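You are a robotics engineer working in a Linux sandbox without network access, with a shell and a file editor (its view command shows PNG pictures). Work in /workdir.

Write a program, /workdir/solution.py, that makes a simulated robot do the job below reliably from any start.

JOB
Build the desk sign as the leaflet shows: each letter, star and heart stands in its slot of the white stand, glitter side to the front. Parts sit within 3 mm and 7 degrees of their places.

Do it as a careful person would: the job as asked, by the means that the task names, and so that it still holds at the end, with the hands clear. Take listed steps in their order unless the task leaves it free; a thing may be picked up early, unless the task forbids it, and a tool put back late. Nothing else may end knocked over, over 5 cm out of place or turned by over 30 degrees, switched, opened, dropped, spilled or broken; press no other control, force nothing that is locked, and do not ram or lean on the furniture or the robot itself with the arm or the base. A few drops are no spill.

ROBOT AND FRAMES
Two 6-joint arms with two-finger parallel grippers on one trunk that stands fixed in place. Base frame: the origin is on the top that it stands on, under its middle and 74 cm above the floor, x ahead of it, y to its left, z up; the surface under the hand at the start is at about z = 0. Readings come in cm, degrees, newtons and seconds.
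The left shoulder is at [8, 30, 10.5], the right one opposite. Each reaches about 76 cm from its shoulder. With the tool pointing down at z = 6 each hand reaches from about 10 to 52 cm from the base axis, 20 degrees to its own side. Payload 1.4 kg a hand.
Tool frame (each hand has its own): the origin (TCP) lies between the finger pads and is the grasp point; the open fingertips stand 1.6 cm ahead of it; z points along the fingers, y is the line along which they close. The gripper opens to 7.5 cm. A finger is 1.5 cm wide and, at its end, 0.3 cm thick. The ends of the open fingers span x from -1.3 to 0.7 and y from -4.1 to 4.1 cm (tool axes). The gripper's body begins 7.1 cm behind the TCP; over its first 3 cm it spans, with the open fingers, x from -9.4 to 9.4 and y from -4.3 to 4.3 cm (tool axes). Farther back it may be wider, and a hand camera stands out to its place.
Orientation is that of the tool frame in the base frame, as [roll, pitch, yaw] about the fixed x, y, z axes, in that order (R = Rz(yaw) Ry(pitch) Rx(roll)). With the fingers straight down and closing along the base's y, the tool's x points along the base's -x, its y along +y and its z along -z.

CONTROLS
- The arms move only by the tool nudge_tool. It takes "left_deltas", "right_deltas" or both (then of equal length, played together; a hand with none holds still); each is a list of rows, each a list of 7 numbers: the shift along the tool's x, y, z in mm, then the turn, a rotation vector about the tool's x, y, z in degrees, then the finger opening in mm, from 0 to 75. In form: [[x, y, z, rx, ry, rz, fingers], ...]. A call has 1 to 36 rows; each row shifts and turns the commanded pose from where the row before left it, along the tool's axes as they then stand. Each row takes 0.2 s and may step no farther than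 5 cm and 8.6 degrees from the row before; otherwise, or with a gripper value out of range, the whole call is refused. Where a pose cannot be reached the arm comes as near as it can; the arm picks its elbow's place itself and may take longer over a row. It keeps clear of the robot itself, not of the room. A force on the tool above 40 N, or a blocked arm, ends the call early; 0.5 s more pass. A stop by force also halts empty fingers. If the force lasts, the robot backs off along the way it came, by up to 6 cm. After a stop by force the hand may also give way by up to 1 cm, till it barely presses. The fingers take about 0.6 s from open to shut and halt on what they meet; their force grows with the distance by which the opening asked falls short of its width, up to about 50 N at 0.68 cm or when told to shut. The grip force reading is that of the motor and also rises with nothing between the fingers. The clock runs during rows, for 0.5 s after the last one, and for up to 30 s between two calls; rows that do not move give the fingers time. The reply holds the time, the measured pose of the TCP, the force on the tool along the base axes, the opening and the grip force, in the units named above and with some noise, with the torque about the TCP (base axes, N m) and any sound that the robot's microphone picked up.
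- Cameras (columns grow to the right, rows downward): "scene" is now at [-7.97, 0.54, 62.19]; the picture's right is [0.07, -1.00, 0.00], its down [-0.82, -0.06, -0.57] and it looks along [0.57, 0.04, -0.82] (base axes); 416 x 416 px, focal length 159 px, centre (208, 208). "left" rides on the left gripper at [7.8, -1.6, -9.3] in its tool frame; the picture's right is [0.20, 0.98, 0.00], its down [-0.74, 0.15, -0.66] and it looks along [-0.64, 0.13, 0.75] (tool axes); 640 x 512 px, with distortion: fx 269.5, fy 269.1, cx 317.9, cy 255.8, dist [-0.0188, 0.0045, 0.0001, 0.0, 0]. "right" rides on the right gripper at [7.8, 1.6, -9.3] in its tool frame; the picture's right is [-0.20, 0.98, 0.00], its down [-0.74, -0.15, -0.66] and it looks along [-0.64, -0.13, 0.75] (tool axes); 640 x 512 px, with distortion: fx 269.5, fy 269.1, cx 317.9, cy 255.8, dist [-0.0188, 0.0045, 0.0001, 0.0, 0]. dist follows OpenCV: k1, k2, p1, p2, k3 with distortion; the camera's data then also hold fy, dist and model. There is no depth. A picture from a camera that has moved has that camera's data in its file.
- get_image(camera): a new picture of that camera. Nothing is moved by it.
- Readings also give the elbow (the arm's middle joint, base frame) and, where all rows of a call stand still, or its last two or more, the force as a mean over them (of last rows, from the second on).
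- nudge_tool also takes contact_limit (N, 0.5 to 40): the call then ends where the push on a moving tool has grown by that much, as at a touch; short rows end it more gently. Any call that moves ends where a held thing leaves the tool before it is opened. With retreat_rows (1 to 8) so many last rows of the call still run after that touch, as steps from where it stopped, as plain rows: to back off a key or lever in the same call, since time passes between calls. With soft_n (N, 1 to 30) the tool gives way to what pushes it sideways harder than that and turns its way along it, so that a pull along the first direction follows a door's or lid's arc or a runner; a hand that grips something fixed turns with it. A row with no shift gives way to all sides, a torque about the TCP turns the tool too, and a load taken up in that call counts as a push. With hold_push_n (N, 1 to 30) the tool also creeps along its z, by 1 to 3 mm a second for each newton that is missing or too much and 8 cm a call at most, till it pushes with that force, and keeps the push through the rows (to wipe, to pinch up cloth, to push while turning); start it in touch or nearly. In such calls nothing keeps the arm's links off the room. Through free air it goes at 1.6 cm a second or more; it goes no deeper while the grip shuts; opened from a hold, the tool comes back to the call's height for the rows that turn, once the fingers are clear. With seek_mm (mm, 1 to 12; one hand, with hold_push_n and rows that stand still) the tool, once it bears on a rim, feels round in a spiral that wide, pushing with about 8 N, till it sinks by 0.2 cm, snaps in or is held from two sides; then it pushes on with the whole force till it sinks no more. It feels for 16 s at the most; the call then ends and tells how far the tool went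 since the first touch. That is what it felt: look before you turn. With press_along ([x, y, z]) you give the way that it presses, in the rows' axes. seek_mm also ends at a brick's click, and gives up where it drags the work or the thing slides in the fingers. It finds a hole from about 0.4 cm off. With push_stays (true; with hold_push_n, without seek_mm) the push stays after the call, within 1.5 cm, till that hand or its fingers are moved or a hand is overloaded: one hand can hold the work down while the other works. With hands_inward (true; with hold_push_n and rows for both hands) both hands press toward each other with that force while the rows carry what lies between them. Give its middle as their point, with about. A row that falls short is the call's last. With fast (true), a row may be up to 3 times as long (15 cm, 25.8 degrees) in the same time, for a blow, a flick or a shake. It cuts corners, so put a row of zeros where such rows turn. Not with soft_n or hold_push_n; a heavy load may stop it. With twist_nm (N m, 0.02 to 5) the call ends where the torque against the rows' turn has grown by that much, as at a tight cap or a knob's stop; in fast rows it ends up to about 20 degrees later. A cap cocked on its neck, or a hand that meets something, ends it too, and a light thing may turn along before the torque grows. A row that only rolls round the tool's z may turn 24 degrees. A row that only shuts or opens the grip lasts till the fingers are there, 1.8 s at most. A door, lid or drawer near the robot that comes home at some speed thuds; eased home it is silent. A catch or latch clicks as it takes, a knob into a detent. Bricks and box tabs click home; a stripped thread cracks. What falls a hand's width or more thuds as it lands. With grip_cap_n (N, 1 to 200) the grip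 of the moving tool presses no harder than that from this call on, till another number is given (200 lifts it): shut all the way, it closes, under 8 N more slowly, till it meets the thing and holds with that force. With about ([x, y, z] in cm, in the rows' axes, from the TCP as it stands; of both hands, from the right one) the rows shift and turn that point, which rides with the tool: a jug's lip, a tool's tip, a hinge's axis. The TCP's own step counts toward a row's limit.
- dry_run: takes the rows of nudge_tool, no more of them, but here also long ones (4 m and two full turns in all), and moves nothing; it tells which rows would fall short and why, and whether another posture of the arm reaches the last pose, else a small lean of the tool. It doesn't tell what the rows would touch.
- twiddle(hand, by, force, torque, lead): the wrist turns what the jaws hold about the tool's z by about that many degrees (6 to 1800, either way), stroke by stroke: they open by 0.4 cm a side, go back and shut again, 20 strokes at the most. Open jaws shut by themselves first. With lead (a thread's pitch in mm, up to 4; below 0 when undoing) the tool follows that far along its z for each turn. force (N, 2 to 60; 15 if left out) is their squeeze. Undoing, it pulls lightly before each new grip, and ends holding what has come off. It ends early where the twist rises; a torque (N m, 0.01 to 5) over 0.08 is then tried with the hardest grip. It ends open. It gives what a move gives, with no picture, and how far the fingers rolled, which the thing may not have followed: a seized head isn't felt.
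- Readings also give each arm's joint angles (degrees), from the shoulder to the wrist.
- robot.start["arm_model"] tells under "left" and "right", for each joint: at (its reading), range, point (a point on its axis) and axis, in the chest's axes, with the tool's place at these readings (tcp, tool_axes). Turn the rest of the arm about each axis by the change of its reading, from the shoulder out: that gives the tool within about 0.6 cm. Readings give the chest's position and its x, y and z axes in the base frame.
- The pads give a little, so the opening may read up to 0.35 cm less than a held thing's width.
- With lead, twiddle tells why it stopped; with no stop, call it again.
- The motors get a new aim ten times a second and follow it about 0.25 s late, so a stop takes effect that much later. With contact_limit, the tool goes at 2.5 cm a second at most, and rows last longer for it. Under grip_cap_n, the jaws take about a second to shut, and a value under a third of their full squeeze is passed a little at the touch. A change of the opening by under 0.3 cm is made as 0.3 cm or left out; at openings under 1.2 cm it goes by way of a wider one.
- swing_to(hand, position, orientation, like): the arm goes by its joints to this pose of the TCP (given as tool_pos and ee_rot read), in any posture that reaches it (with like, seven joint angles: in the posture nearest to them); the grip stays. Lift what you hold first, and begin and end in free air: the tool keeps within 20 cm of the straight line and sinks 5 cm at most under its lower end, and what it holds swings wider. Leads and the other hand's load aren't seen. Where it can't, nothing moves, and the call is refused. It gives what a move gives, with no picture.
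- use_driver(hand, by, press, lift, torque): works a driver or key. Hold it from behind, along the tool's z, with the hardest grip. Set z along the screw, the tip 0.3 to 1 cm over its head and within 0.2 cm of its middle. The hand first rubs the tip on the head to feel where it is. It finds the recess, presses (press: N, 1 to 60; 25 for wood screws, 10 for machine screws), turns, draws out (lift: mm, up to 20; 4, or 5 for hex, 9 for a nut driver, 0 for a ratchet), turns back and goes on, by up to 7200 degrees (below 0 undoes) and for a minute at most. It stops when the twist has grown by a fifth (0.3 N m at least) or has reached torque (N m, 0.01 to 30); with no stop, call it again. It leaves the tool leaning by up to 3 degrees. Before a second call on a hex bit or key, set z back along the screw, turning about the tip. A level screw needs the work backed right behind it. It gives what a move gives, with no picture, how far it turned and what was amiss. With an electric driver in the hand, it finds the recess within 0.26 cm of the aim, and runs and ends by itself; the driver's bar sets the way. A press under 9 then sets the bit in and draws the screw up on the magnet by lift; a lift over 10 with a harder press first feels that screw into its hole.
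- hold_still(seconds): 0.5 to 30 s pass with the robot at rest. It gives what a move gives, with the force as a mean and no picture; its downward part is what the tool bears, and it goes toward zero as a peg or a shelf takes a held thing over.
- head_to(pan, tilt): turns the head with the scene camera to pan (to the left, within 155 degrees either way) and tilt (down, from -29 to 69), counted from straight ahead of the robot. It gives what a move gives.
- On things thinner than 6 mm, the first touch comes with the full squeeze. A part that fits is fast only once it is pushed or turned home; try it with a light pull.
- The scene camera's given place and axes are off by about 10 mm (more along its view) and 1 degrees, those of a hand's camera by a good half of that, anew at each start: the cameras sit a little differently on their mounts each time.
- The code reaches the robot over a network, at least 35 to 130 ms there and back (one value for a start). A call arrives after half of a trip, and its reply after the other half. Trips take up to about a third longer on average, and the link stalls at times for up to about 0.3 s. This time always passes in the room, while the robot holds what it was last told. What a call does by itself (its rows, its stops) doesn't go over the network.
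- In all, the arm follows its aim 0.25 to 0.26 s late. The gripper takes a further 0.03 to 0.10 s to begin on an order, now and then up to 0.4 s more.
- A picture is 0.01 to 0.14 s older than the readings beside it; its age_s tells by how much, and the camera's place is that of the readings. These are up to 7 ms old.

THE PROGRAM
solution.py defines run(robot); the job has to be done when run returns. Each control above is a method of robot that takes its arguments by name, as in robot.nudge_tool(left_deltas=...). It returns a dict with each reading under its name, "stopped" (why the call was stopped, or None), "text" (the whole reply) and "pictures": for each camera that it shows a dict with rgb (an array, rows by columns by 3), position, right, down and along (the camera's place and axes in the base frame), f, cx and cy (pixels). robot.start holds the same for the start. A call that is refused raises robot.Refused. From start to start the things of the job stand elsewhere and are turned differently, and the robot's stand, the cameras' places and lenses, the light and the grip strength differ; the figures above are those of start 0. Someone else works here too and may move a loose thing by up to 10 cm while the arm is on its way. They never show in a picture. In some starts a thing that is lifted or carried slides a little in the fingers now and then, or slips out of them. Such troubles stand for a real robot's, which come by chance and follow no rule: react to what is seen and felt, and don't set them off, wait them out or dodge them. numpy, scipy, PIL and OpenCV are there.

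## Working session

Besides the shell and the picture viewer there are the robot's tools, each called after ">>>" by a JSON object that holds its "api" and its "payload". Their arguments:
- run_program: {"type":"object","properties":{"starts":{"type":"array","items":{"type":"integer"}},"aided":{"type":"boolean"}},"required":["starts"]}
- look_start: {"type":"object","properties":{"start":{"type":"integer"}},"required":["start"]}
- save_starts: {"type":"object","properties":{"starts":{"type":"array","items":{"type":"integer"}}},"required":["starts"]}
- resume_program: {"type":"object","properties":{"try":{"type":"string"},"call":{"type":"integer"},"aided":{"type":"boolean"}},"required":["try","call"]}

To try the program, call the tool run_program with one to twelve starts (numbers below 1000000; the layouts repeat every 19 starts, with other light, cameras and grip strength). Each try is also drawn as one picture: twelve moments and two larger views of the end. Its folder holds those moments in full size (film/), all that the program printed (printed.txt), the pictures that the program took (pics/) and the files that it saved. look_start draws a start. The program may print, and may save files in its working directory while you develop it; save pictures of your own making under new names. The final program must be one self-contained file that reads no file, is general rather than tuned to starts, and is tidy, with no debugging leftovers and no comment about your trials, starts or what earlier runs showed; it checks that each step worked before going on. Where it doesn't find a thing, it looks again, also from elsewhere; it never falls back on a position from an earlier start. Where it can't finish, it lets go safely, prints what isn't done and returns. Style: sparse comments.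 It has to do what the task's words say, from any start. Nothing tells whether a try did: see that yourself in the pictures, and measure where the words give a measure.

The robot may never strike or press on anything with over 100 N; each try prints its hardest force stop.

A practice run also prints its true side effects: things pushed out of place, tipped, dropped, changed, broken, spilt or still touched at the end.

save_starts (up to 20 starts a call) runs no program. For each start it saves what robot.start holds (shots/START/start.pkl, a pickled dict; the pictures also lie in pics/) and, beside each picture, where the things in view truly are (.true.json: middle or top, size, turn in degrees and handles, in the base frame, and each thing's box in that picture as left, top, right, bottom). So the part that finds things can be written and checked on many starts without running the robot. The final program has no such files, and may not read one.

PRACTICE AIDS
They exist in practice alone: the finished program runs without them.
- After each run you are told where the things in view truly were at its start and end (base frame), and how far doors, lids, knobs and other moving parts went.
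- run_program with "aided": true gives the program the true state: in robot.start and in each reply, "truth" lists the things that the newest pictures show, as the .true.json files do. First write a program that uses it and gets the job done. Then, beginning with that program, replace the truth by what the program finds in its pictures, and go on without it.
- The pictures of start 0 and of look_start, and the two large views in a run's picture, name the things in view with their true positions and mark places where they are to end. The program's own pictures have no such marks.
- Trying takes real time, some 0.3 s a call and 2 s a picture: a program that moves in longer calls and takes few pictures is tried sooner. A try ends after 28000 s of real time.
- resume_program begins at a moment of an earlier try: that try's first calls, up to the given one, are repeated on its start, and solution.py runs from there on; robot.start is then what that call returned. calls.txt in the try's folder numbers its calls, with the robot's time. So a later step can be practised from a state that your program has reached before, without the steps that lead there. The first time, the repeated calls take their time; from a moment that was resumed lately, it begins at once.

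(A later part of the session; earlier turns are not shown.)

```bash
cd /workdir && cat src/c_vision.py src/d_filter.py
```

```text
# ---------------------------------------------------------------- pictures

TONES = np.array([[0.3, 1.2, 0], [0.5, -1.2, 1.2], [0.2, 0, -1.2]], np.float32)  # brightness, two hues
CONTRAST = ((COLOURS @ TONES)[:, None] - (COLOURS @ TONES)[None]) / (
    15 + ((COLOURS @ TONES)[:, None, :1] + (COLOURS @ TONES)[None, :, :1]) / 2)


class View:
    """A picture, freed of distortion, with the pose of its camera."""

    def __init__(self, picture):
        rgb = np.asarray(picture["rgb"], np.float32)
        self.size = rgb.shape[1::-1]
        self.f = picture["f"]
        self.coarseness = 1 if "dist" in picture else np.repeat((15, 6), 3)
        self.centre = np.array([picture["cx"], picture["cy"]]) - 0.5
        if "dist" in picture:
            K = np.array([[self.f, 0, self.centre[0]], [0, picture["fy"], self.centre[1]], [0, 0, 1]])
            square = K.copy()
            square[1, 1] = self.f
            maps = cv2.initUndistortRectifyMap(K, np.array(picture["dist"], float), None, square, self.size, cv2.CV_32FC1)
            rgb = np.clip(cv2.remap(rgb, *maps, cv2.INTER_CUBIC, borderMode=cv2.BORDER_REPLICATE), 0, 255)
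        self.rgb = rgb
        self.tones = rgb @ TONES
        self.read = frame(picture["right"], picture["down"], picture["along"], picture["position"])
        self.T = self.read
        self.hues = self.tones[..., 1:] / (15 + self.tones[..., :1])
        self.blocked = np.zeros(rgb.shape[:2], np.uint8)

    def pixels(self, P):
        return P[..., :2] / np.maximum(P[..., 2:], 1e-3) * self.f + self.centre

    def inside(self, u, border=3):
        return ((u > border) & (u < np.array(self.size) - 1 - border)).all(-1)

    def free(self, u):
        return self.inside(u) & (pick(self.blocked, u) == 0)

    def draw(self, bodies):
        """Labels, inverse depths and body numbers of (solid, pose in the camera) pairs."""
        w, h = self.size
        labels, owner = np.zeros((h, w), np.uint8), np.full((h, w), -1, np.int8)
        nearness = np.zeros((h, w), np.float32)
        xs, ys = (((np.arange(n) - c) / self.f).astype(np.float32) for n, c in zip(self.size, self.centre))
        for number, (solid, T) in enumerate(bodies):
            for loops, normal, label in solid.faces:
                n = T[:3, :3] @ normal
                offset = n @ apply(T, loops[0][0])
                if offset > -1e-3:
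                    continue
                rims = [self.pixels(P) for P in (ahead(apply(T, loop)) for loop in loops) if len(P)]
                if not rims:
                    continue
                x0, y0 = np.maximum(np.floor(rims[0].min(0)), 0).astype(int)
                x1, y1 = np.minimum(np.ceil(rims[0].max(0)) + 1, self.size).astype(int)
                if x0 >= x1 or y0 >= y1:
                    continue
                mask = np.zeros((y1 - y0, x1 - x0), np.uint8)
                cv2.fillPoly(mask, [np.round((u - (x0, y0)) * 16).astype(np.int32) for u in rims], 1, shift=4)
                a, b, c = (n / offset).astype(np.float32)
                near = np.minimum(a * xs[None, x0:x1] + (b * ys[y0:y1, None] + c),
                                  np.float32(1 / max(apply(T, loops[0])[:, 2].min(), 0.5)))
                won = (mask > 0) & (near > nearness[y0:y1, x0:x1])
                for target, value in ((nearness, near), (labels, label), (owner, number)):
                    np.copyto(target[y0:y1, x0:x1], value, where=won)
        return labels, nearness, owner

    def normals(self, P, D):
        t = unit(self.pixels(P + 0.01 * D) - self.pixels(P))
        return np.stack([-t[..., 1], t[..., 0]], -1)

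    def edges(self, bodies, border=3):
        """For each body, its edge points that should show: point, direction and expected contrast."""
        labels, nearness, _ = self.draw(bodies)
        farthest = 1 / np.maximum(cv2.erode(nearness, np.ones((3, 3), np.uint8)), 1e-4)
        found = []
        for solid, T in bodies:
            E = solid.edges
            P, D = apply(T, E[:, 0]), E[:, 1] @ T[:3, :3].T
            facing = [np.sum(E[:, k] @ T[:3, :3].T * P, 1) < 0 for k in (2, 3)]
            u, n = self.pixels(P), self.normals(P, D)
            sides = [pick(labels, u + s * n) for s in (1.6, -1.6, 2.8, -2.8)]
            contrast = CONTRAST[sides[0], sides[1]]
            keep = (np.where(E[:, 4, 0] > 0, facing[0] ^ facing[1], facing[0] | facing[1]) & (P[:, 2] > 1)
                    & self.inside(u, border) & (P[:, 2] < pick(farthest, u) + 0.15)
                    & (sides[0] == sides[2]) & (sides[1] == sides[3]) & (np.linalg.norm(contrast, axis=1) > 0.3)
                    & (pick(self.blocked, u) == 0))
            found.append((E[keep, 0], E[keep, 1], contrast[keep]))
        return found

    def match(self, P, D, contrast, reach):
        """Looks across each edge point for the expected contrast: where it lies, and how clear it is."""
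        u, n = self.pixels(P), self.normals(P, D)
        s = np.arange(-2 * reach - 3, 2 * reach + 4) / 2
        line = u[:, None] + s[:, None] * n[:, None]
        along = n[:, None, ::-1] * (1, -1)
        tones = sum(sample(self.tones, line + k * along) for k in (-1, 0, 1)) / 3
        change = (tones[:, 4:] - tones[:, :-4]) / (15 + tones[:, :, 0].mean(1))[:, None, None]
        size = np.linalg.norm(contrast, axis=1)
        gain = np.einsum("nsk,nk->ns", change, unit(contrast))
        s = s[2:-2]
        peak = (gain[:, 1:-1] >= gain[:, 2:]) & (gain[:, 1:-1] > gain[:, :-2]) & self.free(line[:, 3:-3])
        peak &= gain[:, 1:-1] > 0.55 * np.linalg.norm(change[:, 1:-1], axis=2)
        merit = np.minimum(gain[:, 1:-1] / size[:, None], 0.8) * peak
        best = (merit * np.exp(-0.5 * (s[1:-1] / reach) ** 2)).argmax(1)
        rows = np.arange(len(u))
        a, b, c = (gain[rows, best + k] for k in range(3))
        shift = s[best + 1] + np.clip(0.25 * (a - c) / np.minimum(a - 2 * b + c, -1e-6), -0.25, 0.25)
        clear = np.clip((merit[rows, best] - 0.12) / 0.3, 0, 1) * np.minimum(size / 0.7, 1)
        return u + shift[:, None] * n, n, clear * self.free(u)

    def agreement(self, edges, poses, width):
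        """How well the picture's contrast, taken that wide, bears out the edges at each of many poses."""
        P, D, contrast = edges
        P, D = np.einsum("hij,nj->hni", poses[:, :3, :3], P) + poses[:, None, :3, 3], np.einsum("hij,nj->hni", poses[:, :3, :3], D)
        u, n = self.pixels(P), self.normals(P, D)
        soft = cv2.GaussianBlur(self.tones, (0, 0), width / 2.5)
        a, b = sample(soft, u + width * n), sample(soft, u - width * n)
        gain = np.sum((a - b) / (15 + (a[..., :1] + b[..., :1]) / 2) * contrast, -1) / np.sum(contrast ** 2, -1)
        seen = self.free(u + width * n) & self.free(u - width * n)
        return np.where(seen, np.clip(gain, -0.4, 0.8), 0.25).mean(1)


def ahead(P, near=0.5):
    """The piece of a polygon that lies before the camera."""
    if P[:, 2].min() > near:
        return P
    kept = []
    for a, b in zip(P, np.roll(P, -1, 0)):
        if a[2] > near:
            kept.append(a)
        if (a[2] > near) != (b[2] > near):
            kept.append(a + (b - a) * (near - a[2]) / (b[2] - a[2]))
    return np.array(kept)


def pick(image, u):
    x, y = (np.clip(u[..., k] + 0.5, 0, image.shape[1 - k] - 1).astype(int) for k in (0, 1))
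    return image[y, x]


def sample(image, u):
    u = np.clip(u, -10, 5000).astype(np.float32)
    return cv2.remap(image, u[..., 0], u[..., 1], cv2.INTER_LINEAR, borderMode=cv2.BORDER_REPLICATE)


def steps(v):
    T = np.tile(np.eye(4), (len(v), 1, 1))
    T[:, :3, :3], T[:, :3, 3] = Rotation.from_rotvec(v[:, 3:]).as_matrix(), v[:, :3]
    return T


def search(view, edges, T, spread, widths, count=900):
    """A wide search for a body's pose in the camera; spread is the covariance of a step in its own frame."""
    rng = np.random.default_rng(0)
    chosen = rng.permutation(len(edges[0]))[:260]
    edges = [e[chosen] for e in edges]
    stiffness = np.linalg.inv(spread + 1e-10 * np.eye(6))
    mean, cov = np.zeros(6), spread
    for width in widths:
        v = rng.multivariate_normal(mean, cov, count, method="eigh")
        v[0] = mean
        score = view.agreement(edges, T @ steps(v), width) - 0.003 * np.sum(v @ stiffness * v, 1)
        best = v[np.argsort(-score)[:count // 30]]
        mean, cov = best[:count // 90].mean(0), 1.5 * np.cov(best.T) + 0.002 * spread
    T = T @ step(mean)
    return T, view.agreement(edges, T[None], widths[-1])[0]


def block(view, pieces, margin):
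    """Marks the pixels that convex pieces, given in the camera's frame, may cover."""
    mask = np.zeros_like(view.blocked)
    for P in pieces:
        front, back = P[P[:, 2] > 0.5], P[P[:, 2] <= 0.5]
        cuts = [a + (b - a) * (a[2] - 0.5) / (a[2] - b[2]) for a in front for b in back]
        if len(front):
            u = view.pixels(np.vstack([front, *cuts]))
            cv2.fillConvexPoly(mask, cv2.convexHull(np.round(u).astype(np.int32)), 1)
    view.blocked |= cv2.dilate(mask, cv2.getStructuringElement(cv2.MORPH_ELLIPSE, (2 * margin + 1,) * 2))


def materials(view):
    """How much each pixel looks like the mat, the holders' wood and the stand's stone."""
    bright = (view.tones[..., 0] > 70) & (view.blocked == 0)
    mat = bright & (view.hues[..., 0] < min(-0.15, np.percentile(view.hues[bright, 0], 1) + 0.12))
    hues = view.hues - (np.median(view.hues[mat], 0) - (-0.32, 0.01) if mat.sum() > 200 else 0)
    distance = np.linalg.norm(hues[:, :, None] - np.float32([(-0.32, 0.01), (0.12, 0.19), (0, 0)]), axis=3)
    maps = ((distance == distance.min(2, keepdims=True)) & bright[..., None]).astype(np.float32)
    maps[view.blocked > 0] = 0.4
    return {MAT: maps[..., 0], WOOD: maps[..., 1], STONE: maps[..., 2]}


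GROUND = np.stack(np.meshgrid(np.arange(-10, 90, 0.75), np.arange(-80, 90, 0.75), indexing="ij"), -1)


def from_above(view, image, z):
    P = apply(inv(view.T), np.dstack([GROUND, np.full(GROUND.shape[:2], z)]))
    u = view.pixels(P)
    return np.where(view.inside(u) & (P[..., 2] > 1), sample(image, u), 0.4).astype(np.float32)


def best_rectangle(inside, around, size, allowed):
    """The place and turn at which a rectangle best covers one map and is framed by another."""
    reach = int(np.hypot(*size) / 1.5) + 5
    grid = np.stack(np.meshgrid(*[np.arange(-reach, reach + 1) * 0.75] * 2, indexing="ij"), -1)
    best = (-np.inf, None)
    for yaw in np.arange(-180, 0, 3) * DEG:
        out = (np.abs(grid @ turn((0, 0, yaw))[:2, :2]) - np.divide(size, 2)).max(2)
        core, ring = np.clip(0.5 - out, 0, 1), np.clip(1.5 - np.abs(out - 1.5), 0, 1)
        score = sum(cv2.filter2D(m, -1, np.float32(k / k.sum())) for m, k in ((inside, core), (around, ring)))
        at = np.unravel_index(np.where(allowed, score, -1).argmax(), score.shape)
        if score[at] > best[0]:
            best = score[at], planar(*GROUND[at], BOARD_TOP, yaw)
    return best


# ---------------------------------------------------------------- uncertain poses

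def spread(shift, angle):
    """Standard deviations of a pose, from cm and degrees, each one number or three."""
    return np.r_[np.ones(3) * shift, np.ones(3) * angle * DEG]


class Link:
    """An uncertain pose on a parent link (None: the base frame)."""

    def __init__(self, model, parent, T, sigma):
        self.model, self.parent, self.T = model, parent, T
        self.index = model.add(self, sigma)

    def pose(self):
        return self.T if self.parent is None else self.parent.pose() @ self.T

    def moved(self, T, v):
        return T @ step(v)

    def twists(self):
        """The twist in the base frame that each of the model's unknowns gives this link."""
        J = np.zeros((6, len(self.model.cov))) if self.parent is None else self.parent.twists()
        J[:, self.index] += adjoint(self.pose())
        return J

    def sigma(self):
        return np.sqrt(np.diag(self.model.cov)[self.index])

    def doubt(self, sigma, about=(0, 0, 0)):
        A = adjoint(pose(about)) * sigma
        self.model.cov[self.index, self.index] += A @ A.T

    def place(self, parent, T, sigma):
        self.parent, self.T = parent, T
        self.model.cov[self.index] = self.model.cov[:, self.index] = 0
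        self.doubt(sigma)

    def hand_to(self, parent):
        A = np.eye(len(self.model.cov))
        self.T, A[self.index] = self.model.between(parent, self)
        self.parent, self.model.cov = parent, A @ self.model.cov @ A.T

    def expect(self, T, sigma):
        """Takes in that the pose on the parent is about T."""
        model, H = self.model, np.diag(sigma ** -2)
        term = np.eye(len(model.cov))[self.index], H, H @ step_of(inv(self.T) @ T)
        model.cov = model.solve(model.save(), np.zeros(len(model.cov)), [term])[1]


class Offsets(Link):
    def moved(self, T, v):
        return T + v


class Joints(Offsets):
    """An arm whose true angles differ from the read ones by a steady part and by play."""

    STEADY = np.array([1.5, 0.8, 1.0, 2.5, 2.5, 2.2]) * DEG
    PLAY = np.array([0.17, 0.08, 0.12, 0.2, 0.25, 0.2]) * DEG

    def __init__(self, model, kinematics, read):
        foot = Link(model, None, pose(kinematics.base), spread((1.3, 0.5, 0.5), (0.4, 0.8, 0)))
        super().__init__(model, foot, np.zeros(6), self.PLAY)
        self.steady = Offsets(model, None, np.zeros(6), self.STEADY)
        self.kinematics, self.read = kinematics, read

    def offsets(self):
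        return self.T + self.steady.T

    def mount(self):
        return self.parent.T @ pose(-self.kinematics.base)

    def pose(self):
        return self.mount() @ self.kinematics.forward(self.read + self.offsets())

    def twists(self):
        _, points, axes = self.kinematics.chain(self.read + self.offsets())
        J = self.parent.twists()
        J[:, self.index] = J[:, self.steady.index] = adjoint(self.mount()) @ np.vstack([np.cross(points, axes).T, axes.T])
        return J

    def fade(self, travel):
        keep = np.exp(-(travel + 0.1 * travel.max()) / (12 * DEG))
        self.T = self.T * keep
        self.model.cov[self.index] *= keep[:, None]
        self.model.cov[:, self.index] *= keep
        self.doubt(self.PLAY * np.sqrt(1 - keep ** 2))


class Model:
    """A Kalman filter over all links, fed with the edges of their solids in pictures."""

    PIXEL = 0.6
    FLOOR = spread(0.015, 0.08)

    def __init__(self):
        self.links, self.cov = [], np.zeros((0, 0))

    def add(self, link, sigma):
        self.links.append(link)
        self.cov = np.pad(self.cov, (0, 6))
        self.cov[-6:, -6:] = np.diag(sigma ** 2)
        return slice(len(self.cov) - 6, len(self.cov))

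    def save(self):
        return [link.T for link in self.links], self.cov.copy()

    def restore(self, saved, change=None):
        for link, T in zip(self.links, saved[0]):
            link.T = T if change is None else link.moved(T, change[link.index])
        self.cov = saved[1].copy()

    def between(self, camera, body):
        """A body's pose in the camera, and its steps in its own frame for each unknown."""
        T = body.pose()
        return inv(camera.pose()) @ T, adjoint(inv(T)) @ (body.twists() - camera.twists())

    def uncertainty(self, camera, body):
        J = self.between(camera, body)[1]
        return J @ self.cov @ J.T

    def solve(self, prior, change, terms, floor=FLOOR):
        """One Gauss-Newton step; each term is a body's Jacobian, information and pull, trusted down to floor."""
        A, b = np.zeros_like(prior[1]), np.zeros(len(change))
        for J, H, g in terms:
            ease = np.linalg.inv(np.eye(6) + H * floor ** 2)
            A += J.T @ ease @ H @ J
            b += J.T @ ease @ g
        cov = np.linalg.solve(np.eye(len(b)) + prior[1] @ A, prior[1])
        change = cov @ (b + A @ change)
        self.restore(prior, change)
        return change, (cov + cov.T) / 2

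    def lock(self, view, camera, groups):
        """Searches in turn for each rigid group of edges that may lie far off. Gives a first guess for fit."""
        prior = self.save()
        change, cov, found = np.zeros(len(self.cov)), self.cov, []
        for body, edges in groups.items():
            T, J = self.between(camera, body)
            rows = slopes(view, T, edges[0], view.normals(apply(T, edges[0]), edges[1] @ T[:3, :3].T))
            doubt = J @ cov @ J.T
            blur = np.sqrt(np.mean(np.sum(rows @ doubt * rows, 1)))
            if blur < 2.2:
                continue
            widths = [w for w in (20, 14, 10, 7, 5, 3.5, 2.5, 2) if w < 1.3 * blur]
            best, score = search(view, edges, T, 1.5 * doubt, widths)
            if score > 0.3:
                found.append((body, best, rows.T @ rows * 15 / len(rows)))
                for _ in range(3):
                    terms = []
                    for other, wanted, H in found:
                        T, J = self.between(camera, other)
                        terms.append((J, H, H @ step_of(inv(T) @ wanted)))
                    change, cov = self.solve(prior, change, terms)
        self.restore(prior)
        return change

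    def fit(self, view, camera, find_edges, change, reaches=(5, 3, 2)):
        """Takes in a picture. Gives for each body how many edge points were due and what share was found."""
        prior = self.save()
        self.restore(prior, change)
        for reach in reaches:
            edges = find_edges()
            matches = self.match(view, camera, edges, reach)
            for _ in range(3):
                terms = []
                for body, (u, n, clear) in matches.items():
                    T, J = self.between(camera, body)
                    miss = np.sum((u - view.pixels(apply(T, edges[body][0]))) * n, 1)
                    rows = slopes(view, T, edges[body][0], n)
                    weight = clear / (1 + (miss / (0.4 * reach)) ** 2) ** 2 / self.PIXEL ** 2
                    terms.append((J, rows.T @ (rows * weight[:, None]), rows.T @ (weight * miss)))
                change, cov = self.solve(prior, change, terms, self.FLOOR * view.coarseness)
        self.cov = cov
        return self.support(view, camera, edges)

    def match(self, view, camera, edges, reach):
        found, back = {}, inv(camera.pose())
        for body, (P, D, contrast) in edges.items():
            T = back @ body.pose()
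            found[body] = view.match(apply(T, P), D @ T[:3, :3].T, contrast, reach)
        return found

    def support(self, view, camera, edges):
        shares = {}
        for body, (u, n, clear) in self.match(view, camera, edges, 2).items():
            due = view.pixels(apply(inv(camera.pose()) @ body.pose(), edges[body][0]))
            weight = view.free(due) * np.minimum(np.linalg.norm(edges[body][2], axis=1), 1) ** 2
            hit = (np.abs(np.sum((u - due) * n, 1)) < 1.2) & (clear > 0.1)
            shares[body] = Support(weight.sum(), weight @ hit / max(weight.sum(), 1e-6))
        return shares


Support = collections.namedtuple("Support", "due share")


def slopes(view, T, P, n):
    """How far a body's points move along image directions n for each step of its pose."""
    Q = apply(T, P)
    g = np.c_[n, -np.sum(n * Q[:, :2], 1) / Q[:, 2]] * view.f / Q[:, 2:] @ T[:3, :3]
    return np.c_[g, np.cross(P, g)]
```

```bash
cd /workdir && cat src/e_hand.py src/f_world.py
```

```text
# ---------------------------------------------------------------- the arms

class Trouble(Exception):
    """A step did not work, and things have to be looked at anew."""


def read_pose(reply, hand):
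    return pose(reply[hand + "_tool_pos"], Rotation.from_euler("xyz", reply[hand + "_ee_rot"], degrees=True).as_matrix())


class Hand:
    ROW = np.array([0.1, 0.1, 0.1, DEG, DEG, DEG])
    FRICTION = np.array([0.2, 0.3, 0.45, 0.5, 0.45, 0.33]) * DEG

    def __init__(self, robot, model, name):
        self.robot, self.name, self.part = robot, name, None
        self.kinematics, self.gripper = Kinematics(robot.start, name), Gripper(name)
        self.command = read_pose(robot.start, name)
        self.opening = self.width = min(robot.start[name + "_width"], 7.5)
        self.mount = inv(self.command) @ View(robot.start["pictures"][name]).read
        self.joints = Joints(model, self.kinematics, self.commanded())
        self.tool = Link(model, self.joints, pose(), spread(0.15, 0.3))
        self.camera = Link(model, self.tool, self.mount, spread((0.45, 0.45, 0.7), 0.45))

    def commanded(self):
        return self.kinematics.solve(self.command)[0]

    def note(self, read):
        self.joints.read = self.kinematics.solve(read)[0]

    def solve(self, T):
        """The angles to read when the tool is truly at T, and how far they stay from their limits."""
        q, spare = self.kinematics.solve(inv(self.joints.mount()) @ T @ inv(self.tool.T))
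        q = q - self.joints.offsets()
        return q, min(spare + 4 * DEG, self.kinematics.solve(self.kinematics.forward(q))[1])

    def forward(self, q):
        return self.joints.mount() @ self.kinematics.forward(q + self.joints.offsets()) @ self.tool.T

    def skeleton(self, q):
        """The tool's true pose, and spheres along the upper arm (4), the forearm and the wrist."""
        T, points, _ = self.kinematics.chain(q + self.joints.offsets())
        mount = self.joints.mount()
        _, shoulder, elbow, knuckle, wrist, _ = apply(mount, points)
        S = np.vstack([np.c_[np.linspace(shoulder, elbow, 6)[2:], (4, 4, 4.5, 5.5)],
                       np.c_[np.linspace(elbow, knuckle, 6)[1:], (7, 5.5, 5, 4.5, 4.5)], np.r_[wrist, 4.2]])
        return mount @ T @ self.tool.T, S

    def pieces(self):
        """Convex pieces that hold the hand and the arm, in the base frame."""
        T, S = self.skeleton(self.joints.read)
        S = np.vstack([np.r_[self.kinematics.base - (0, 0, 6), 4.5], S])
        arm = [np.vstack([corners(s[:3], 0.8 * s[3]) for s in pair]) for pair in zip(S, S[1:])]
        return [apply(T, P) for P in self.gripper.pieces(max(self.width, 0))], arm

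    def play(self, path, opening=None, **options):
        """Runs through the postures, one a row. Tells why the motion was stopped, if it was."""
        self.opening = self.opening if opening is None else opening
        stopped = None
        path = [q for a, b in zip([self.commanded(), *path], path) for q in self.line(a, b, 4.5)]
        for first in range(0, len(path), 36):
            rows, chunk = [], path[first:first + 36]
            travel = np.abs(np.diff([self.commanded(), *chunk], axis=0)).sum(0)
            for q in chunk:
                row = np.round(step_of(inv(self.command) @ self.kinematics.forward(q)) / self.ROW, 1)
                self.command = self.command @ step(row * self.ROW)
                rows.append([*map(float, row), round(10.0 * self.opening, 1)])
            self.reply = self.robot.nudge_tool(**{self.name + "_deltas": rows}, **options)
            read, stopped = read_pose(self.reply, self.name), self.reply["stopped"]
            self.note(read)
            self.joints.fade(travel)
            self.width = self.reply[self.name + "_width"]
            if stopped:
                self.command = read
                break
        return stopped

    def line(self, a, b, pace):
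        """Postures from a to b with at most pace cm between them at the tool."""
        shift = step_of(inv(self.kinematics.forward(a)) @ self.kinematics.forward(b))
        angle = max(np.linalg.norm(shift[3:]), np.abs(b - a).max())
        rows = max(np.linalg.norm(shift[:3]) / pace, 15 * angle / pace, angle / (7.5 * DEG))
        return list(np.linspace(a, b, int(rows) + 2)[1:])

    def move(self, path, opening=None):
        stopped = self.play([*path, path[-1]], opening)
        if stopped:
            raise Trouble(f"the {self.name} hand was stopped: {stopped}")

    def set_fingers(self, opening):
        self.move([self.commanded()] * 3, opening)

    def rise(self, height, pace=0.5):
        return [self.kinematics.solve(lifted(self.command, h))[0]
                for h in np.linspace(0, height, int(np.ceil(abs(height) / pace)) + 1)[1:]]

    def approach(self, q, height=1.2):
        """A way into a posture that is the same each time, so that friction and play are too."""
        T = self.kinematics.forward(q)
        high, low = (self.kinematics.solve(lifted(T, h))[0] for h in (height, height / 2))
        _, points, axes = self.kinematics.chain(q)
        swing, tilt = (np.cross(axes[k], T[:3, 3] - points[k]) for k in (0, 4))
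        aside = np.array([1, 0, 0, 0, np.clip(-swing @ tilt / (tilt @ tilt), -1.8, 1.8), 1.5]) * DEG
        path = self.line(self.commanded(), high + aside, 0.6)
        path += [high + aside, *np.linspace(high + aside, low, 4)[1:], *np.linspace(low, q, 5)[1:]]
        return path, -self.FRICTION * np.clip((q - high - aside) / (0.5 * DEG), -1, 1)


# ---------------------------------------------------------------- the scene

SIGN = ("red star", "V", "O", "T", "E", "blue star", "U", "S", "A", "heart")  # in the order of STAND_SLOTS
STEPS = (("V", "O", "T", "E"), ("red star", "blue star"), ("U", "S", "A"), ("heart",))
ABOUT_FACE = planar(0, 0, 0, np.pi)
ANY_PART = ((0, 0, 2.9), (2.25, THICKNESS / 2, 2.9))
PLAY_IN_SLOT = spread((0.05, 0.05, 0.01), (0.3, 0.3, 1.2))


class Thing(Link):
    """A body with boxes (centre, half size) to keep clear of."""

    def __init__(self, model, name, solid, boxes, slots=()):
        super().__init__(model, None, pose(), np.zeros(6))
        self.name, self.solid, self.boxes, self.found = name, solid, boxes, False
        self.spots = [Spot(self, pose((x, y, z - SLOT_DEPTH))) for x, y, z in slots]


class Spot:
    """A slot; its pose is that of a part seated in it."""

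    def __init__(self, thing, T):
        self.thing, self.T, self.part, self.unseen = thing, T, None, False

    def seat(self, flipped):
        return self.T @ ABOUT_FACE if flipped else self.T

    def pose(self, flipped=False):
        return self.thing.pose() @ self.seat(flipped)


class Part(Thing):
    def __init__(self, model, name):
        solid = make_part(name)
        low, high = solid.edges[:, 0].min(0), solid.edges[:, 0].max(0)
        super().__init__(model, name, solid, [((low + high) / 2, (high - low) / 2)])
        self.spot, self.flipped = None, False

    def enter(self, spot, flipped, sigma=PLAY_IN_SLOT):
        self.leave()
        self.spot, spot.part, self.flipped, self.found = spot, self, flipped, True
        self.place(spot.thing, spot.seat(flipped), sigma)

    def leave(self):
        if self.spot:
            self.spot.part = None
        self.spot = None


def missing(support):
    return support.due > 12 and support.share < 0.4


class World:
    def __init__(self, robot):
        self.robot, self.model = robot, Model()
        model = self.model
        self.hands = [Hand(robot, model, name) for name in HANDS]
        self.head = Link(model, None, pose(), np.zeros(6))
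        self.head_camera = Link(model, self.head, pose(), spread((0.8, 0.8, 1.3), 0.8))
        w, d, h = np.array(STAND_SIZE) / 2
        beyond = [((0, 38, 10), (25, 19.5, 18)), ((0, 60, 50), (100, 20, 60)), ((81, 0, 50), (20, 100, 60))]
        self.board = Thing(model, "board", make_board(), beyond)
        self.stand = Thing(model, "stand", make_stand(), [((0, d / 2, h), (w, d / 2, h)),
                                                          ((0, -d / 2, STEP_TOP / 2), (w, d / 2, STEP_TOP / 2))], STAND_SLOTS)
        half = np.array(HOLDER_SIZE) / 2
        self.holders = [Thing(model, "holder", make_holder(), [(half * (0, 0, 1), half)], HOLDER_SLOTS) for _ in range(2)]
        self.parts = {name: Part(model, name) for name in SIGN}
        self.things = [self.stand, *self.holders, self.board, *self.parts.values()]
        self.spots = [spot for thing in self.things for spot in thing.spots]
        for hand in self.hands:
            self.calibrate(hand, View(robot.start["pictures"][hand.name]))

    def calibrate(self, hand, view):
        """Finds how the camera sits on its hand from the open fingers."""
        edges = {hand.tool: hand.gripper.outline(hand.width)}
        saved = self.model.save()
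        guess = self.model.lock(view, hand.camera, edges)
        if self.model.fit(view, hand.camera, lambda: edges, guess)[hand.tool].share > 0.7:
            return True
        self.model.restore(saved)
        return False

    def picture(self, eye):
        """A new picture from a hand, or from the head if eye is None."""
        name = eye.name if eye else "scene"
        view = View(self.robot.get_image(camera=name)["pictures"][name])
        if eye:
            eye.note(view.read @ inv(eye.mount))
        else:
            self.head.T = view.read
        view.eye, view.camera = eye, eye.camera if eye else self.head_camera
        return view

    def mask(self, view):
        view.T, view.blocked = view.camera.pose(), np.zeros_like(view.blocked)
        back = inv(view.T)
        for hand in self.hands:
            fingers, arm = hand.pieces()
            block(view, [apply(back, P) for P in (fingers if hand is view.eye else fingers + arm)], 3)
        block(view, [apply(back @ spot.pose(), corners((0, 0, 3.5), (2.1, 0.7, 2.3)))
                     for spot in self.spots if spot.unseen], 1)

    def edges(self, view, skipped=(), border=3):
        self.mask(view)
        things, back = [thing for thing in self.things if thing.found], inv(view.T)
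        found = view.edges([(thing.solid, back @ thing.pose()) for thing in things], border)
        return {thing: e for thing, e in zip(things, found) if len(e[0]) > 2 and thing not in skipped}

    def groups(self, edges):
        """Joins the edges of seated parts to those of the thing that they stand in; the richest come first."""
        groups = {}
        for thing, (P, D, contrast) in edges.items():
            head, T = (thing.parent, thing.T) if getattr(thing, "spot", None) else (thing, pose())
            groups.setdefault(head, []).append((apply(T, P), D @ T[:3, :3].T, contrast))
        groups = {head: [np.vstack(e) for e in zip(*members)] for head, members in groups.items()}
        return dict(sorted(((h, e) for h, e in groups.items() if len(e[0]) > 15), key=lambda g: -len(g[1][0])))

    def take_in(self, view):
        """Brings the model up to date with a picture. Things that aren't where they were due are left out."""
        model, saved, skipped = self.model, self.model.save(), {}
        guess = model.lock(view, view.camera, self.groups(self.edges(view, border=-10)))
        for _ in range(3):
            model.restore(saved)
            supports = model.fit(view, view.camera, lambda: self.edges(view, skipped), guess)
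            gone = {thing: support for thing, support in supports.items() if missing(support)}
            if not gone:
                break
            skipped.update(gone)
        else:
            model.restore(saved)
        view.T = view.camera.pose()
        view.supports = collections.defaultdict(lambda: Support(0, 0), {**supports, **skipped})
        return view

    def see(self, eye):
        return self.take_in(self.picture(eye))

    def find(self, view, thing):
        """Looks for the board, the stand or a holder all over the picture."""
        self.mask(view)
        maps, allowed = materials(view), np.ones(GROUND.shape[:2], bool)

        def beyond(other, size):
            return (np.abs(apply(inv(other.pose()), np.dstack([GROUND, GROUND[..., 0] * 0]))[..., :2]) - np.divide(size, 2)).max(2)
        if thing is self.board:
            mat = from_above(view, maps[MAT], BOARD_TOP)
            score, T = best_rectangle(3 * mat, 1 - mat, BOARD_SIZE, allowed)
        else:
            allowed = beyond(self.board, BOARD_SIZE) < 0
            for other in self.holders:
                if other.found and other is not thing:
                    allowed &= beyond(other, HOLDER_SIZE[:2]) > 3
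            if thing is self.stand:
                stone = from_above(view, maps[STONE], 4.5)
                score, T = best_rectangle(stone, 1 - stone, (33, 11.5), allowed)
            else:
                score, T = best_rectangle(from_above(view, maps[WOOD], 2), from_above(view, maps[MAT], 2), (20, 14), allowed)
        self.found_score = score
        if score < 1.1:
            return False
        was_found, saved, trials = thing.found, self.model.save(), []
        thing.found = True
        sigma = spread((1.5, 1.5, 0.1), (0.7, 0.7, 4)) if thing is self.stand else spread((1.5, 1.5, 0), (0, 0, 3))
        for turned in (T,) if thing is self.board else (T, T @ ABOUT_FACE):
            self.model.restore(saved)
            thing.place(None, turned, sigma)
            support = self.take_in(view).supports[thing]
            trials.append((support.share + self.darkness(view, thing), support, self.model.save()))
        _, support, best = max(trials, key=lambda trial: trial[0])
        self.trials = [(round(t[0], 2), round(t[1].due), round(t[1].share, 2)) for t in trials]
        good = support.due > 12 and support.share > 0.45
        self.model.restore(best if good else saved)
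        thing.found = good or was_found
        return good

    def darkness(self, view, thing):
        """Slots look dark, whether filled or not."""
        if not thing.spots:
            return 0
        P = np.vstack([apply(spot.pose(), [(x, 0, SLOT_DEPTH) for x in (-0.6, 0, 0.6)]) for spot in thing.spots])
        P = apply(inv(view.T), P)
        u = view.pixels(P)
        seen = pick(view.draw([(thing.solid, inv(view.T) @ thing.pose())])[1], u) * (P[:, 2] - 0.8) < 1
        return 1 - pick(view.tones[..., 0], u[seen]).mean() / 150 if seen.any() else 0

    def misfits(self, view, spot):
        """How badly each part, facing either way, would explain the picture at a slot."""
        back, costs = inv(view.T), np.zeros((len(SIGN), 2))
        u = view.pixels(apply(back @ spot.pose(), corners((0, 0, 3.6), (2.4, 0.8, 2.4))))
        if not view.inside(u).all():
            return None
        zone = cv2.fillConvexPoly(np.zeros_like(view.blocked), cv2.convexHull(np.int32(u)), 1)
        if view.blocked[zone > 0].mean() > 0.1:
            return None
        rows, columns = np.nonzero(zone & (view.blocked == 0))
        light = np.percentile(view.tones[rows, columns, 0], 90)
        dark = np.clip(1.5 - 2 * view.tones[..., 0] / light, 0, 1)
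        usual = COLOURS @ TONES
        usual = usual[:, 1:] / (15 + usual[:, :1])
        odd = np.minimum(np.linalg.norm(view.hues[:, :, None] - usual[SIDE:].astype(np.float32), axis=3) / 0.5, 1)
        table = np.dstack([dark] * SIDE + [1 - dark[..., None] * (1 - 0.8 * odd)])
        table[..., SIDE] *= 0.6
        for (k, name), flipped in itertools.product(enumerate(SIGN), (0, 1)):
            labels = view.draw([(self.parts[name].solid, back @ spot.pose(flipped))])[0][rows, columns]
            costs[k, flipped] = min(table[rows + i, columns + j, labels].mean() for i in (-1, 0, 1) for j in (-1, 0, 1))
        return costs
```

```bash
cd /workdir && cat src/g_plan.py src/h_job.py; cat dev/hook.py dev/only.py
```

```text
# ---------------------------------------------------------------- planning

REST = np.array([0, -40, 112, 45, 0, 0]) * DEG
LEAN_COSTS = {20: 0, 25: 0.03, 15: 0.05, 30: 0.1, 10: 0.15, 35: 0.2, 5: 0.3, 40: 0.35, 0: 0.45, -10: 0.7, -20: 0.9, -30: 1.2}
GRIP_HEIGHT = 3.7


def grasp(side, lean):
    """The tool's pose on a part; its camera looks along the part's x for side 0, the other way for 1."""
    T = tool_at((0, 0, 0), side * np.pi, lean * DEG)
    return pose((0, 0, GRIP_HEIGHT) - T[:3, :3] @ (-0.4, 0, 0.25)) @ T


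class Space:
    """What a hand has to keep clear of just now."""

    def __init__(self, world, hand, width=None, ignored=(), alone=False):
        self.hand = hand
        boxes = [(pose((0, 0, BOARD_TOP - 5)), (200, 200, 5)), (pose((0, 0, 30)), (3.5, 3.5, 40))]
        boxes += [(thing.pose() @ pose(centre), half) for thing in world.things
                  if thing.found and thing is not hand.part and thing not in ignored for centre, half in thing.boxes]
        boxes += [(spot.pose() @ pose(ANY_PART[0]), ANY_PART[1]) for spot in world.spots if spot.unseen]
        self.back, self.halves = np.array([inv(T) for T, _ in boxes]), np.array([half for _, half in boxes])
        self.own = hand.gripper.spheres(round(max(hand.width, hand.opening) if width is None else width, 1))
        if hand.part and hand.part not in ignored:
            centre, half = hand.part.boxes[0]
            grid = np.array(list(itertools.product(np.linspace(-1, 1, 5), (-1, 1), np.linspace(-1, 1, 6))))
            self.own = np.vstack([self.own, np.c_[apply(hand.part.T, centre + grid * half), np.zeros(len(grid))]])
        other, = (h for h in world.hands if h is not hand)
        T, arm = other.skeleton(REST if alone else other.joints.read)
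        S = other.gripper.spheres(round(other.width, 1))
        self.others = np.vstack([arm, moved_spheres(T, np.vstack([S[:25], S[25::7] + (0, 0, 0, 0.8)]))])
        self.others[:, 3] += 1
        self.feet = np.array([(*h.kinematics.base, 6.5) for h in world.hands])

    def box_gaps(self, P):
        d = np.abs(P @ self.back[:, :3, :3].transpose(0, 2, 1) + self.back[:, None, :3, 3]) - self.halves[:, None]
        return (np.linalg.norm(np.maximum(d, 0), axis=2) + np.minimum(d.max(2), 0)).min(0)

    def gap(self, q):
        T, arm = self.hand.skeleton(q)
        own = moved_spheres(T, self.own)
        S = np.vstack([own, arm])
        return min((self.box_gaps(S[:, :3]) - S[:, 3]).min(), sphere_gap(S, self.others),
                   sphere_gap(own, np.vstack([self.feet, arm[:3]])))

    def sees(self, camera, target):
        P = np.linspace(camera, target, 25)
        P = P[np.linalg.norm(P - target, axis=1) > 3.5]
        return self.box_gaps(P).min() > 0.3 and sphere_gap(np.c_[P, np.zeros(len(P))], self.others) > -1

    def raised(self, q, height):
        """The posture with the fingertips that much higher, tilted only as far as need be."""
        k = self.hand.kinematics
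        T, _, axes = k.chain(q)
        for tilt in range(0, 70, 4):
            higher, spare = k.solve(pose(T[:3, 3] + (0, 0, height), turn(-tilt * DEG * axes[1]) @ T[:3, :3]))
            if spare > 3 * DEG:
                return higher
        return q

    def follow(self, postures):
        """Rows along straight legs in joint space, slow near things; None if they come too near."""
        ends = [(self.hand.forward(q)[:3, 3], self.gap(q)) for q in (postures[0], postures[-1])]
        path, gap = [], ends[0][1]
        for a, b in zip(postures, postures[1:]):
            fine, i = [a, *self.hand.line(a, b, 0.25)], 0
            while i < len(fine) - 1:
                i = min(i + int(np.clip(gap * 3, 2, 12)), len(fine) - 1)
                gap, at = self.gap(fine[i]), self.hand.forward(fine[i])[:3, 3]
                if gap < min(2, *(max(g - 0.25, 0.8 * g) - 0.1 + 0.12 * max(0, np.linalg.norm(at - p) - 4) for p, g in ends)):
                    return None
                if not self.hand.kinematics.reaches(fine[i]):
                    return None
                path.append(fine[i])
        return path

    def path(self, goal):
        start, rng = self.hand.commanded(), np.random.default_rng(0)
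        heights = (0, 3, 6, 9, 13)
        ups = [{h: self.raised(q, h) if h else q for h in heights} for q in (start, goal)]
        pairs = sorted(itertools.product(heights, heights), key=sum)
        span = self.hand.kinematics.span
        for attempt in range(400):
            h0, h1 = pairs[attempt % len(pairs)]
            out, down = [ups[0][h] for h in heights if h <= h0], [ups[1][h] for h in heights[::-1] if h <= h1]
            between = []
            if attempt >= len(pairs):
                share = rng.uniform(0, 1, 6) * (1, 0, 0, 0, 1, 1) + rng.uniform(0, 1) * np.array([0, 1, 1, 1, 0, 0])
                via = out[-1] + share * (down[0] - out[-1])
                via += (rng.normal(size=6) * (12, 10, 10, 12, 12, 12) - (0, 12, 0, 0, 0, 0)) * DEG
                between = [np.clip(via, span[:, 0] + 5 * DEG, span[:, 1] - 5 * DEG)]
            path = self.follow(out + between + down)
            if path:
                return path
        return None


def sphere_gap(A, B):
    squares = np.sum(A[:, :3] ** 2, 1)[:, None] + np.sum(B[:, :3] ** 2, 1) - 2 * A[:, :3] @ B[:, :3].T
    return (np.sqrt(np.maximum(squares, 0)) - A[:, 3:] - B[:, 3]).min()


def viewpoints(world, hands, target, azimuth=None, elevation=45, distance=24):
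    """Hands and paths that bring a camera to look at a point, the best first. Only the line of azimuth counts."""
    options = []
    for hand, a, e, d in itertools.product(hands, np.arange(0, 360, 15), (25, 35, 45, 55, 65), (16, 20, 24, 29, 35, 43)):
        ray = turn((0, 0, a * DEG)) @ (np.cos(e * DEG), 0, -np.sin(e * DEG))
        T = tool_at(target - d * ray, a * DEG, (68 - e) * DEG) @ pose(-hand.camera.T[:3, 3])
        q, spare = hand.solve(T)
        if spare > 5 * DEG:
            aside = 0 if azimuth is None else 3 * np.sin(a * DEG - azimuth) ** 2
            cost = aside + abs(e - elevation) / 25 + 3 * abs(np.log(d / distance)) + 0.1 * np.abs(q - hand.commanded()).sum()
            options.append((cost, hand, q, target - d * ray))
    for _, hand, q, camera in sorted(options, key=lambda option: option[0]):
        yield hand, q, camera


class Router:
    """Finds the grips, and the slots to regrip in, by which a part can get to its place."""

    def __init__(self, world, part):
        self.world, self.part = world, part
        self.spaces = {hand: Space(world, hand, 2.2, [part], alone=True) for hand in world.hands}
        self.goal = world.stand.spots[SIGN.index(part.name)]
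        self.free = [spot for spot in world.spots if spot.thing.found and not spot.unseen and spot.part in (None, part)]
        self.grips = list(itertools.product(world.hands, (0, 1), LEAN_COSTS))
        self.costs = {}

    def cost_at(self, hand, T):
        q, spare = hand.solve(T)
        spare = min(spare, hand.solve(lifted(T, 3))[1]) / DEG if spare > 0 else 0
        gap = self.spaces[hand].gap(q) if spare > 3 else 0
        return 0.15 * max(0, 9 - spare) + 2 * max(0, 0.8 - gap) if gap > 0.25 else np.inf

    def cost(self, spot, flipped, grip):
        hand, side, lean = grip
        key = spot, hand, side ^ flipped, lean
        if key not in self.costs:
            self.costs[key] = self.cost_at(hand, spot.pose() @ grasp(side ^ flipped, lean))
        return self.costs[key]

    def onward(self, state, depth):
        """The cost of the best way on from a (spot, flipped) with that many moves at most, and its first grip."""
        if state == (self.goal, 0):
            return 0, None
        if (state, depth) not in self.costs:
            best = np.inf, None
            stops = [(self.goal, 0)] if depth == 1 else list(itertools.product(self.free, (0, 1)))
            for grip in self.grips if depth else ():
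                first = 1 + LEAN_COSTS[grip[2]] + self.cost(*state, grip)
                for stop in stops if first < best[0] else ():
                    if stop != state and first + self.cost(*stop, grip) < best[0]:
                        total = first + self.cost(*stop, grip) + self.detour(stop) + self.onward(stop, depth - 1)[0]
                        best = min(best, (total, grip), key=lambda option: option[0])
            self.costs[state, depth] = best
        return self.costs[state, depth]

    def detour(self, stop):
        return 0.4 if stop[0].thing is self.world.stand and stop != (self.goal, 0) else 0

    def first_grip(self):
        for depth in (1, 2, 3):
            cost, grip = self.onward((self.part.spot, self.part.flipped), depth)
            if cost < depth + 1.2 or (grip and depth == 3):
                return grip
        return None

    def next_stop(self, hand):
        """Where a hand should put the part that it holds."""
        options = []
        for stop in itertools.product(self.free, (0, 1)):
            cost = self.cost_at(hand, stop[0].pose(stop[1]) @ inv(self.part.T))
            if cost < np.inf:
                options.append((cost + self.detour(stop), stop))
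        for depth in (0, 1, 2):
            ranked = [(cost + self.onward(stop, depth)[0], stop) for cost, stop in options]
            cost, stop = min(ranked, key=lambda option: option[0], default=(np.inf, None))
            if cost < np.inf and (cost < depth + 1.6 or depth == 2):
                return stop
        return None


# ---------------------------------------------------------------- the job

class Job:
    def __init__(self, robot):
        self.robot, self.world = robot, World(robot)
        self.hands = self.world.hands

    def rest(self, hand):
        if np.abs(hand.commanded() - REST).max() > 5 * DEG:
            self.travel(hand, REST)

    def travel(self, hand, q, opening=None):
        width = None if opening is None else max(opening, hand.width)
        path = Space(self.world, hand, width).path(q)
        if not path:
            raise Trouble(f"no free path for the {hand.name} hand")
        hand.move(path, opening)

    def make_room(self, hand):
        for other in self.hands:
            if other is not hand:
                self.rest(other)

    def look_at(self, target, hands=None, accept=lambda camera: True, **wishes):
        """Takes a picture of a point with a hand's camera."""
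        spaces = {hand: Space(self.world, hand, alone=hands is None) for hand in self.hands}
        for hand, q, camera in viewpoints(self.world, hands or [h for h in self.hands if not h.part], target, **wishes):
            if accept(camera) and spaces[hand].gap(q) > 3 and spaces[hand].sees(camera, target):
                if hands is None:
                    self.make_room(hand)
                self.travel(hand, q)
                return self.world.see(hand)
        return None

    def survey(self):
        world = self.world
        for hand in self.hands:
            start = hand.commanded()
            high = Space(world, hand).raised(start, 8)
            hand.move(hand.line(start, high, 2.5) + hand.line(high, REST, 3.5))
        view = world.picture(None)
        for thing in (world.board, world.stand, *world.holders):
            for spot in thing.spots:
                spot.unseen = thing is not world.stand
            if not world.find(view, thing):
                raise Trouble(f"the {thing.name} was not found")
        self.identify()

    def identify(self):
        world = self.world
        spots = [spot for spot in world.spots if spot.unseen]
        costs = {spot: [] for spot in spots}
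        for holder in world.holders:
            for distance, aside in ((35, 0), (24, 0)):
                view = self.look_at(apply(holder.pose(), (0, 0, 2.5)), azimuth=yaw_of(holder.pose()) + np.pi / 2 + aside,
                                    distance=distance)
            unseen = [spot for spot in spots if spot.unseen]
            for spot in unseen:
                spot.unseen = False
            world.mask(view)
            for spot in unseen:
                spot.unseen = True
            for spot in holder.spots:
                costs[spot].append(world.misfits(view, spot))
        table = np.array([np.mean(costs[spot], 0) for spot in spots])
        for i, k in zip(*linear_sum_assignment(table.min(2))):
            spots[i].unseen = False
            world.parts[SIGN[k]].enter(spots[i], int(table[i, k].argmin()))
        self.table = table

    def settle(self, hand, target, point, tolerance, tries, check):
        """Brings the tool to target() until a point of it lies within tolerance of its place, as seen."""
        lags, best = [], None
        for attempt in range(tries):
            q, spare = hand.solve(target())
            if spare < 1 * DEG:
                raise Trouble("out of reach")
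            aim = q - (np.mean(lags, 0) if lags else hand.approach(q)[1])
            hand.move(hand.approach(aim)[0])
            lags.append(hand.joints.read - aim)
            limit = np.multiply(tolerance, 1 + attempt / 6)
            for _ in range(2):
                miss = inv(target()) @ hand.tool.pose()
                shift = target()[:3, :3] @ (apply(miss, point()) - point())
                across = target()[:3, 1]
                self.miss = np.array([shift @ np.cross(across, (0, 0, 1)), shift @ across, shift[2]])
                good = (np.abs(self.miss) < limit).all() and np.linalg.norm(turn_of(miss)) < 1.2 * DEG
                if not good or _:
                    break
                check()
            if good:
                return True
        return False

    def pick(self, part, hand, side, lean):
        world, grip = self.world, grasp(side, lean)
        holder = part.spot.thing
        self.make_room(hand)

        def check():
            view = world.see(hand)
            if missing(view.supports[part]) or missing(view.supports[holder]):
                raise Trouble(f"the {part.name} isn't where it was")

        def above(height):
            return lifted(part.pose() @ grip, height)
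        space = Space(world, hand, ignored=[part], alone=True)
        opening = next((w for w in (3.4, 2.8) if Space(world, hand, w, [part]).gap(hand.solve(above(0))[0]) > 0.6), 2.2)
        self.travel(hand, space.raised(hand.solve(above(3))[0], 3), opening)
        check()
        self.settle(hand, lambda: above(4.2), lambda: np.zeros(3), (0.2, 0.1, 0.5), 4, check)
        hand.move(hand.rise(above(0)[2, 3] - hand.tool.pose()[2, 3], 0.6))
        check()
        hand.set_fingers(0)
        if not 0.7 < hand.width < 1.5:
            hand.set_fingers(opening)
            hand.move(hand.rise(4))
            raise Trouble(f"the {part.name} wasn't gripped")
        holder.doubt(spread((0.05, 0.05, 0), (0, 0, 0.3)))
        part.doubt(spread((0.04, 0.05, 0.01), (1.5, 0.5, 1.5)))
        part.hand_to(hand.tool)
        self.align(part)
        world.see(hand)
        part.leave()
        hand.part = part
        hand.move(hand.rise(2.6, 0.3))
        holder.doubt(spread((0.08, 0.08, 0), (0, 0, 0.5)))
        self.check_grip(hand)

    def align(self, part):
        """A gripped part lies flat between the fingers."""
        normal = np.array([0, np.sign(part.T[1, 1]), 0])
        R = turn(np.cross(part.T[:3, 1], normal)) @ part.T[:3, :3]
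        part.expect(pose(part.T[:3, 3] * (1, 0, 1), R), spread((10, 0.03, 10), (0.3, 100, 0.3)))

    def check_grip(self, hand):
        if hand.width < 0.6:
            raise Trouble(f"the {hand.part.name} was dropped")
        hand.part.doubt(spread((0.02, 0.003, 0.02), (0.03, 0.4, 0.03)), (0, 0, GRIP_HEIGHT))
        view = self.world.see(hand)
        if missing(view.supports[hand.part]):
            raise Trouble(f"the {hand.part.name} has slipped")
        return view

    def place(self, hand, spot, flipped):
        world, part = self.world, hand.part

        def above(height):
            return lifted(spot.pose(flipped) @ inv(part.T), height)

        def check():
            spot.thing.doubt(spread((0.02, 0.02, 0.003), (0.01, 0.01, 0.06)))
            if missing(self.check_grip(hand).supports[spot.thing]):
                raise Trouble(f"the {spot.thing.name} isn't where it was")

        def height():
            return (inv(spot.pose()) @ part.pose())[2, 3]
        self.travel(hand, hand.solve(above(SLOT_DEPTH + 2))[0])
        check()
        for attempt in range(6):
            self.settle(hand, lambda: above(SLOT_DEPTH + 0.5), lambda: part.T[:3, 3], (0.04, 0.04, 0.25), 8, check)
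            hand.move(hand.rise(SLOT_DEPTH - 0.6 - height(), 0.12))
            if height() < SLOT_DEPTH - 0.3:
                hand.move(hand.rise(-height() - 0.1, 0.15))
                if height() < 0.45:
                    break
            hand.move(hand.rise(SLOT_DEPTH + 1.4 - height(), 0.3))
            spot.thing.doubt(spread((0.1, 0.1, 0), (0, 0, 0.4)))
            part.doubt(spread((0.05, 0.01, 0.05), (0.1, 1.5, 0.1)), (0, 0, GRIP_HEIGHT))
            check()
        else:
            raise Trouble(f"the {part.name} didn't go into its slot")
        hand.set_fingers(2.2)
        hand.part = None
        part.enter(spot, flipped, spread((0.05, 0.05, 0.1), (1, 1, 1.5)))
        spot.thing.doubt(spread((0.08, 0.08, 0), (0, 0, 0.3)))
        space, start = Space(world, hand), hand.commanded()
        hand.move(hand.rise(2.5, 0.4) + hand.line(space.raised(start, 2.5), space.raised(start, 5), 0.6))
        if missing(world.see(hand).supports[part]):
            raise Trouble(f"the {part.name} isn't in its slot")

    def bring(self, part):
        while True:
            router = Router(self.world, part)
            if (part.spot, part.flipped) == (router.goal, 0):
                return
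            grip = router.first_grip()
            self.pick(part, *grip)
            self.place(grip[0], *Router(self.world, part).next_stop(grip[0]))

    def build(self):
        self.survey()
        for names in STEPS:
            for name in names:
                self.bring(self.world.parts[name])
        for hand in self.hands:
            self.rest(hand)


def run(robot):
    Job(robot).build()


# ================= development hooks
import pickle, time, traceback
np.set_printoptions(linewidth=200, suppress=True, precision=2)
_N = [0, 0]
_T0 = time.time()
def _log(*a): print('[%d]' % _N[1], *a)
def _wrap(cls, name, before=None, after=None):
    f = getattr(cls, name)
    def g(self, *a, **k):
        if before: before(self, *a, **k)
        r = f(self, *a, **k)
        if after: after(self, r, *a, **k)
        return r
    setattr(cls, name, g)
def _sd(v): return np.r_[v[:3] * 10, v[3:] / DEG]
def _state(w):
    return dict(model=w.model.save(), parents=[None if l.parent is None else w.model.links.index(l.parent) for l in w.model.links],
                found=[t.found for t in w.things], unseen=[s.unseen for s in w.spots],
                parts={n: (None if p.spot is None else w.spots.index(p.spot), p.flipped) for n, p in w.parts.items()},
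                hands=[(h.joints.read.copy(), h.width, h.opening, h.part and h.part.name, h.command.copy()) for h in w.hands])
def _before_take(w, view): w._pre = _state(w)
def _after_take(w, r, view):
    if not hasattr(view, 'number'): return
    pickle.dump(dict(pre=w._pre, post=_state(w), pic=view.raw, eye=view.eye and view.eye.name), open('v%03d.pkl' % view.number, 'wb'))
    txt = ' '.join('%s%s:%d/%.2f' % ('!' if missing(s) else '', t.name[:3], s.due, s.share) for t, s in view.supports.items() if s.due > 8 and (missing(s) or not isinstance(t, Part) or t.parent in [h.tool for h in w.hands]))
    for h in w.hands:
        for p in w.parts.values():
            if p.parent is h.tool and p.found:
                txt += ' | grip d %s sd %s' % (_sd(step_of(inv(w._pre['model'][0][w.model.links.index(p)]) @ p.T))[[0, 1, 2, 4]], _sd(p.sigma())[[0, 2, 4]])
    _log('  v%03d' % view.number, view.eye.name if view.eye else 'scene', txt)
def _after_pic(w, view, eye):
    view.number = _N[0]; _N[0] += 1; view.raw = w.robot.last_picture
_wrap(World, 'take_in', _before_take, _after_take)
_wrap(World, 'picture', None, _after_pic)
def _spot(w, s): return w.spots.index(s)
_wrap(Job, 'pick', lambda j, p, h, side, lean: _log('PICK', p.name, h.name, side, lean, 'from', _spot(j.world, p.spot), 't=%d' % (time.time() - _T0)))
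_wrap(Job, 'place', lambda j, h, s, f: (setattr(j.world, '_spot', (s, f)), _log('PLACE', h.part.name, _spot(j.world, s), f)), lambda j, r, h, s, f: (setattr(j.world, '_spot', None), _log('  seated', _sd(step_of(inv(s.seat(f)) @ s.part.T)))))
_wrap(Job, 'settle', None, lambda j, r, *a: _log('  settle', r, j.miss * 10))
_wrap(Job, 'identify', None, lambda j, r: _log('identified', [(p.name, _spot(j.world, p.spot), p.flipped) for p in j.world.parts.values()]))
def _after_play(h, stopped, path, *a, **k):
    w = _W[0]; r = h.reply; txt = ''
    if h.part and getattr(w, '_spot', None):
        e = _sd(step_of(inv(w._spot[0].pose(w._spot[1])) @ h.part.pose()))
        if e[2] < 22: _log('    foot', e, 'cmd-read', (h.command[:3, 3] - read_pose(r, h.name)[:3, 3]) * 10, 'F', r[h.name + '_wrist_force'])
    off = np.abs(h.joints.read - h.commanded()).max() / DEG
    if stopped or off > 1.5 or 'short' in r['text'] or 'ound' in r['text']: _log('    !!', stopped, (h.joints.read - h.commanded()) / DEG, r['text'][-250:].replace('\n', ' '))
_wrap(Hand, 'play', None, _after_play)
_W = []
_wrap(World, '__init__', lambda w, robot: _W.append(w))
class _Robot:
    def __init__(s, r): s._r = r; s.start = r.start; s.Refused = r.Refused
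    def __getattr__(s, n):
        def f(**k):
            r = getattr(s._r, n)(**k); _N[1] += 1
            if n == 'get_image': s.last_picture = dict(r['pictures'][k['camera']])
            return r
        return f
_run = run
def run(robot):
    pickle.dump({k: v for k, v in robot.start.items()}, open('start.pkl', 'wb'))
    try: _run(_Robot(robot))
    except Exception: print(traceback.format_exc())
    _log('real time', round(time.time() - _T0))
STEPS = (("V", "T"),)
```

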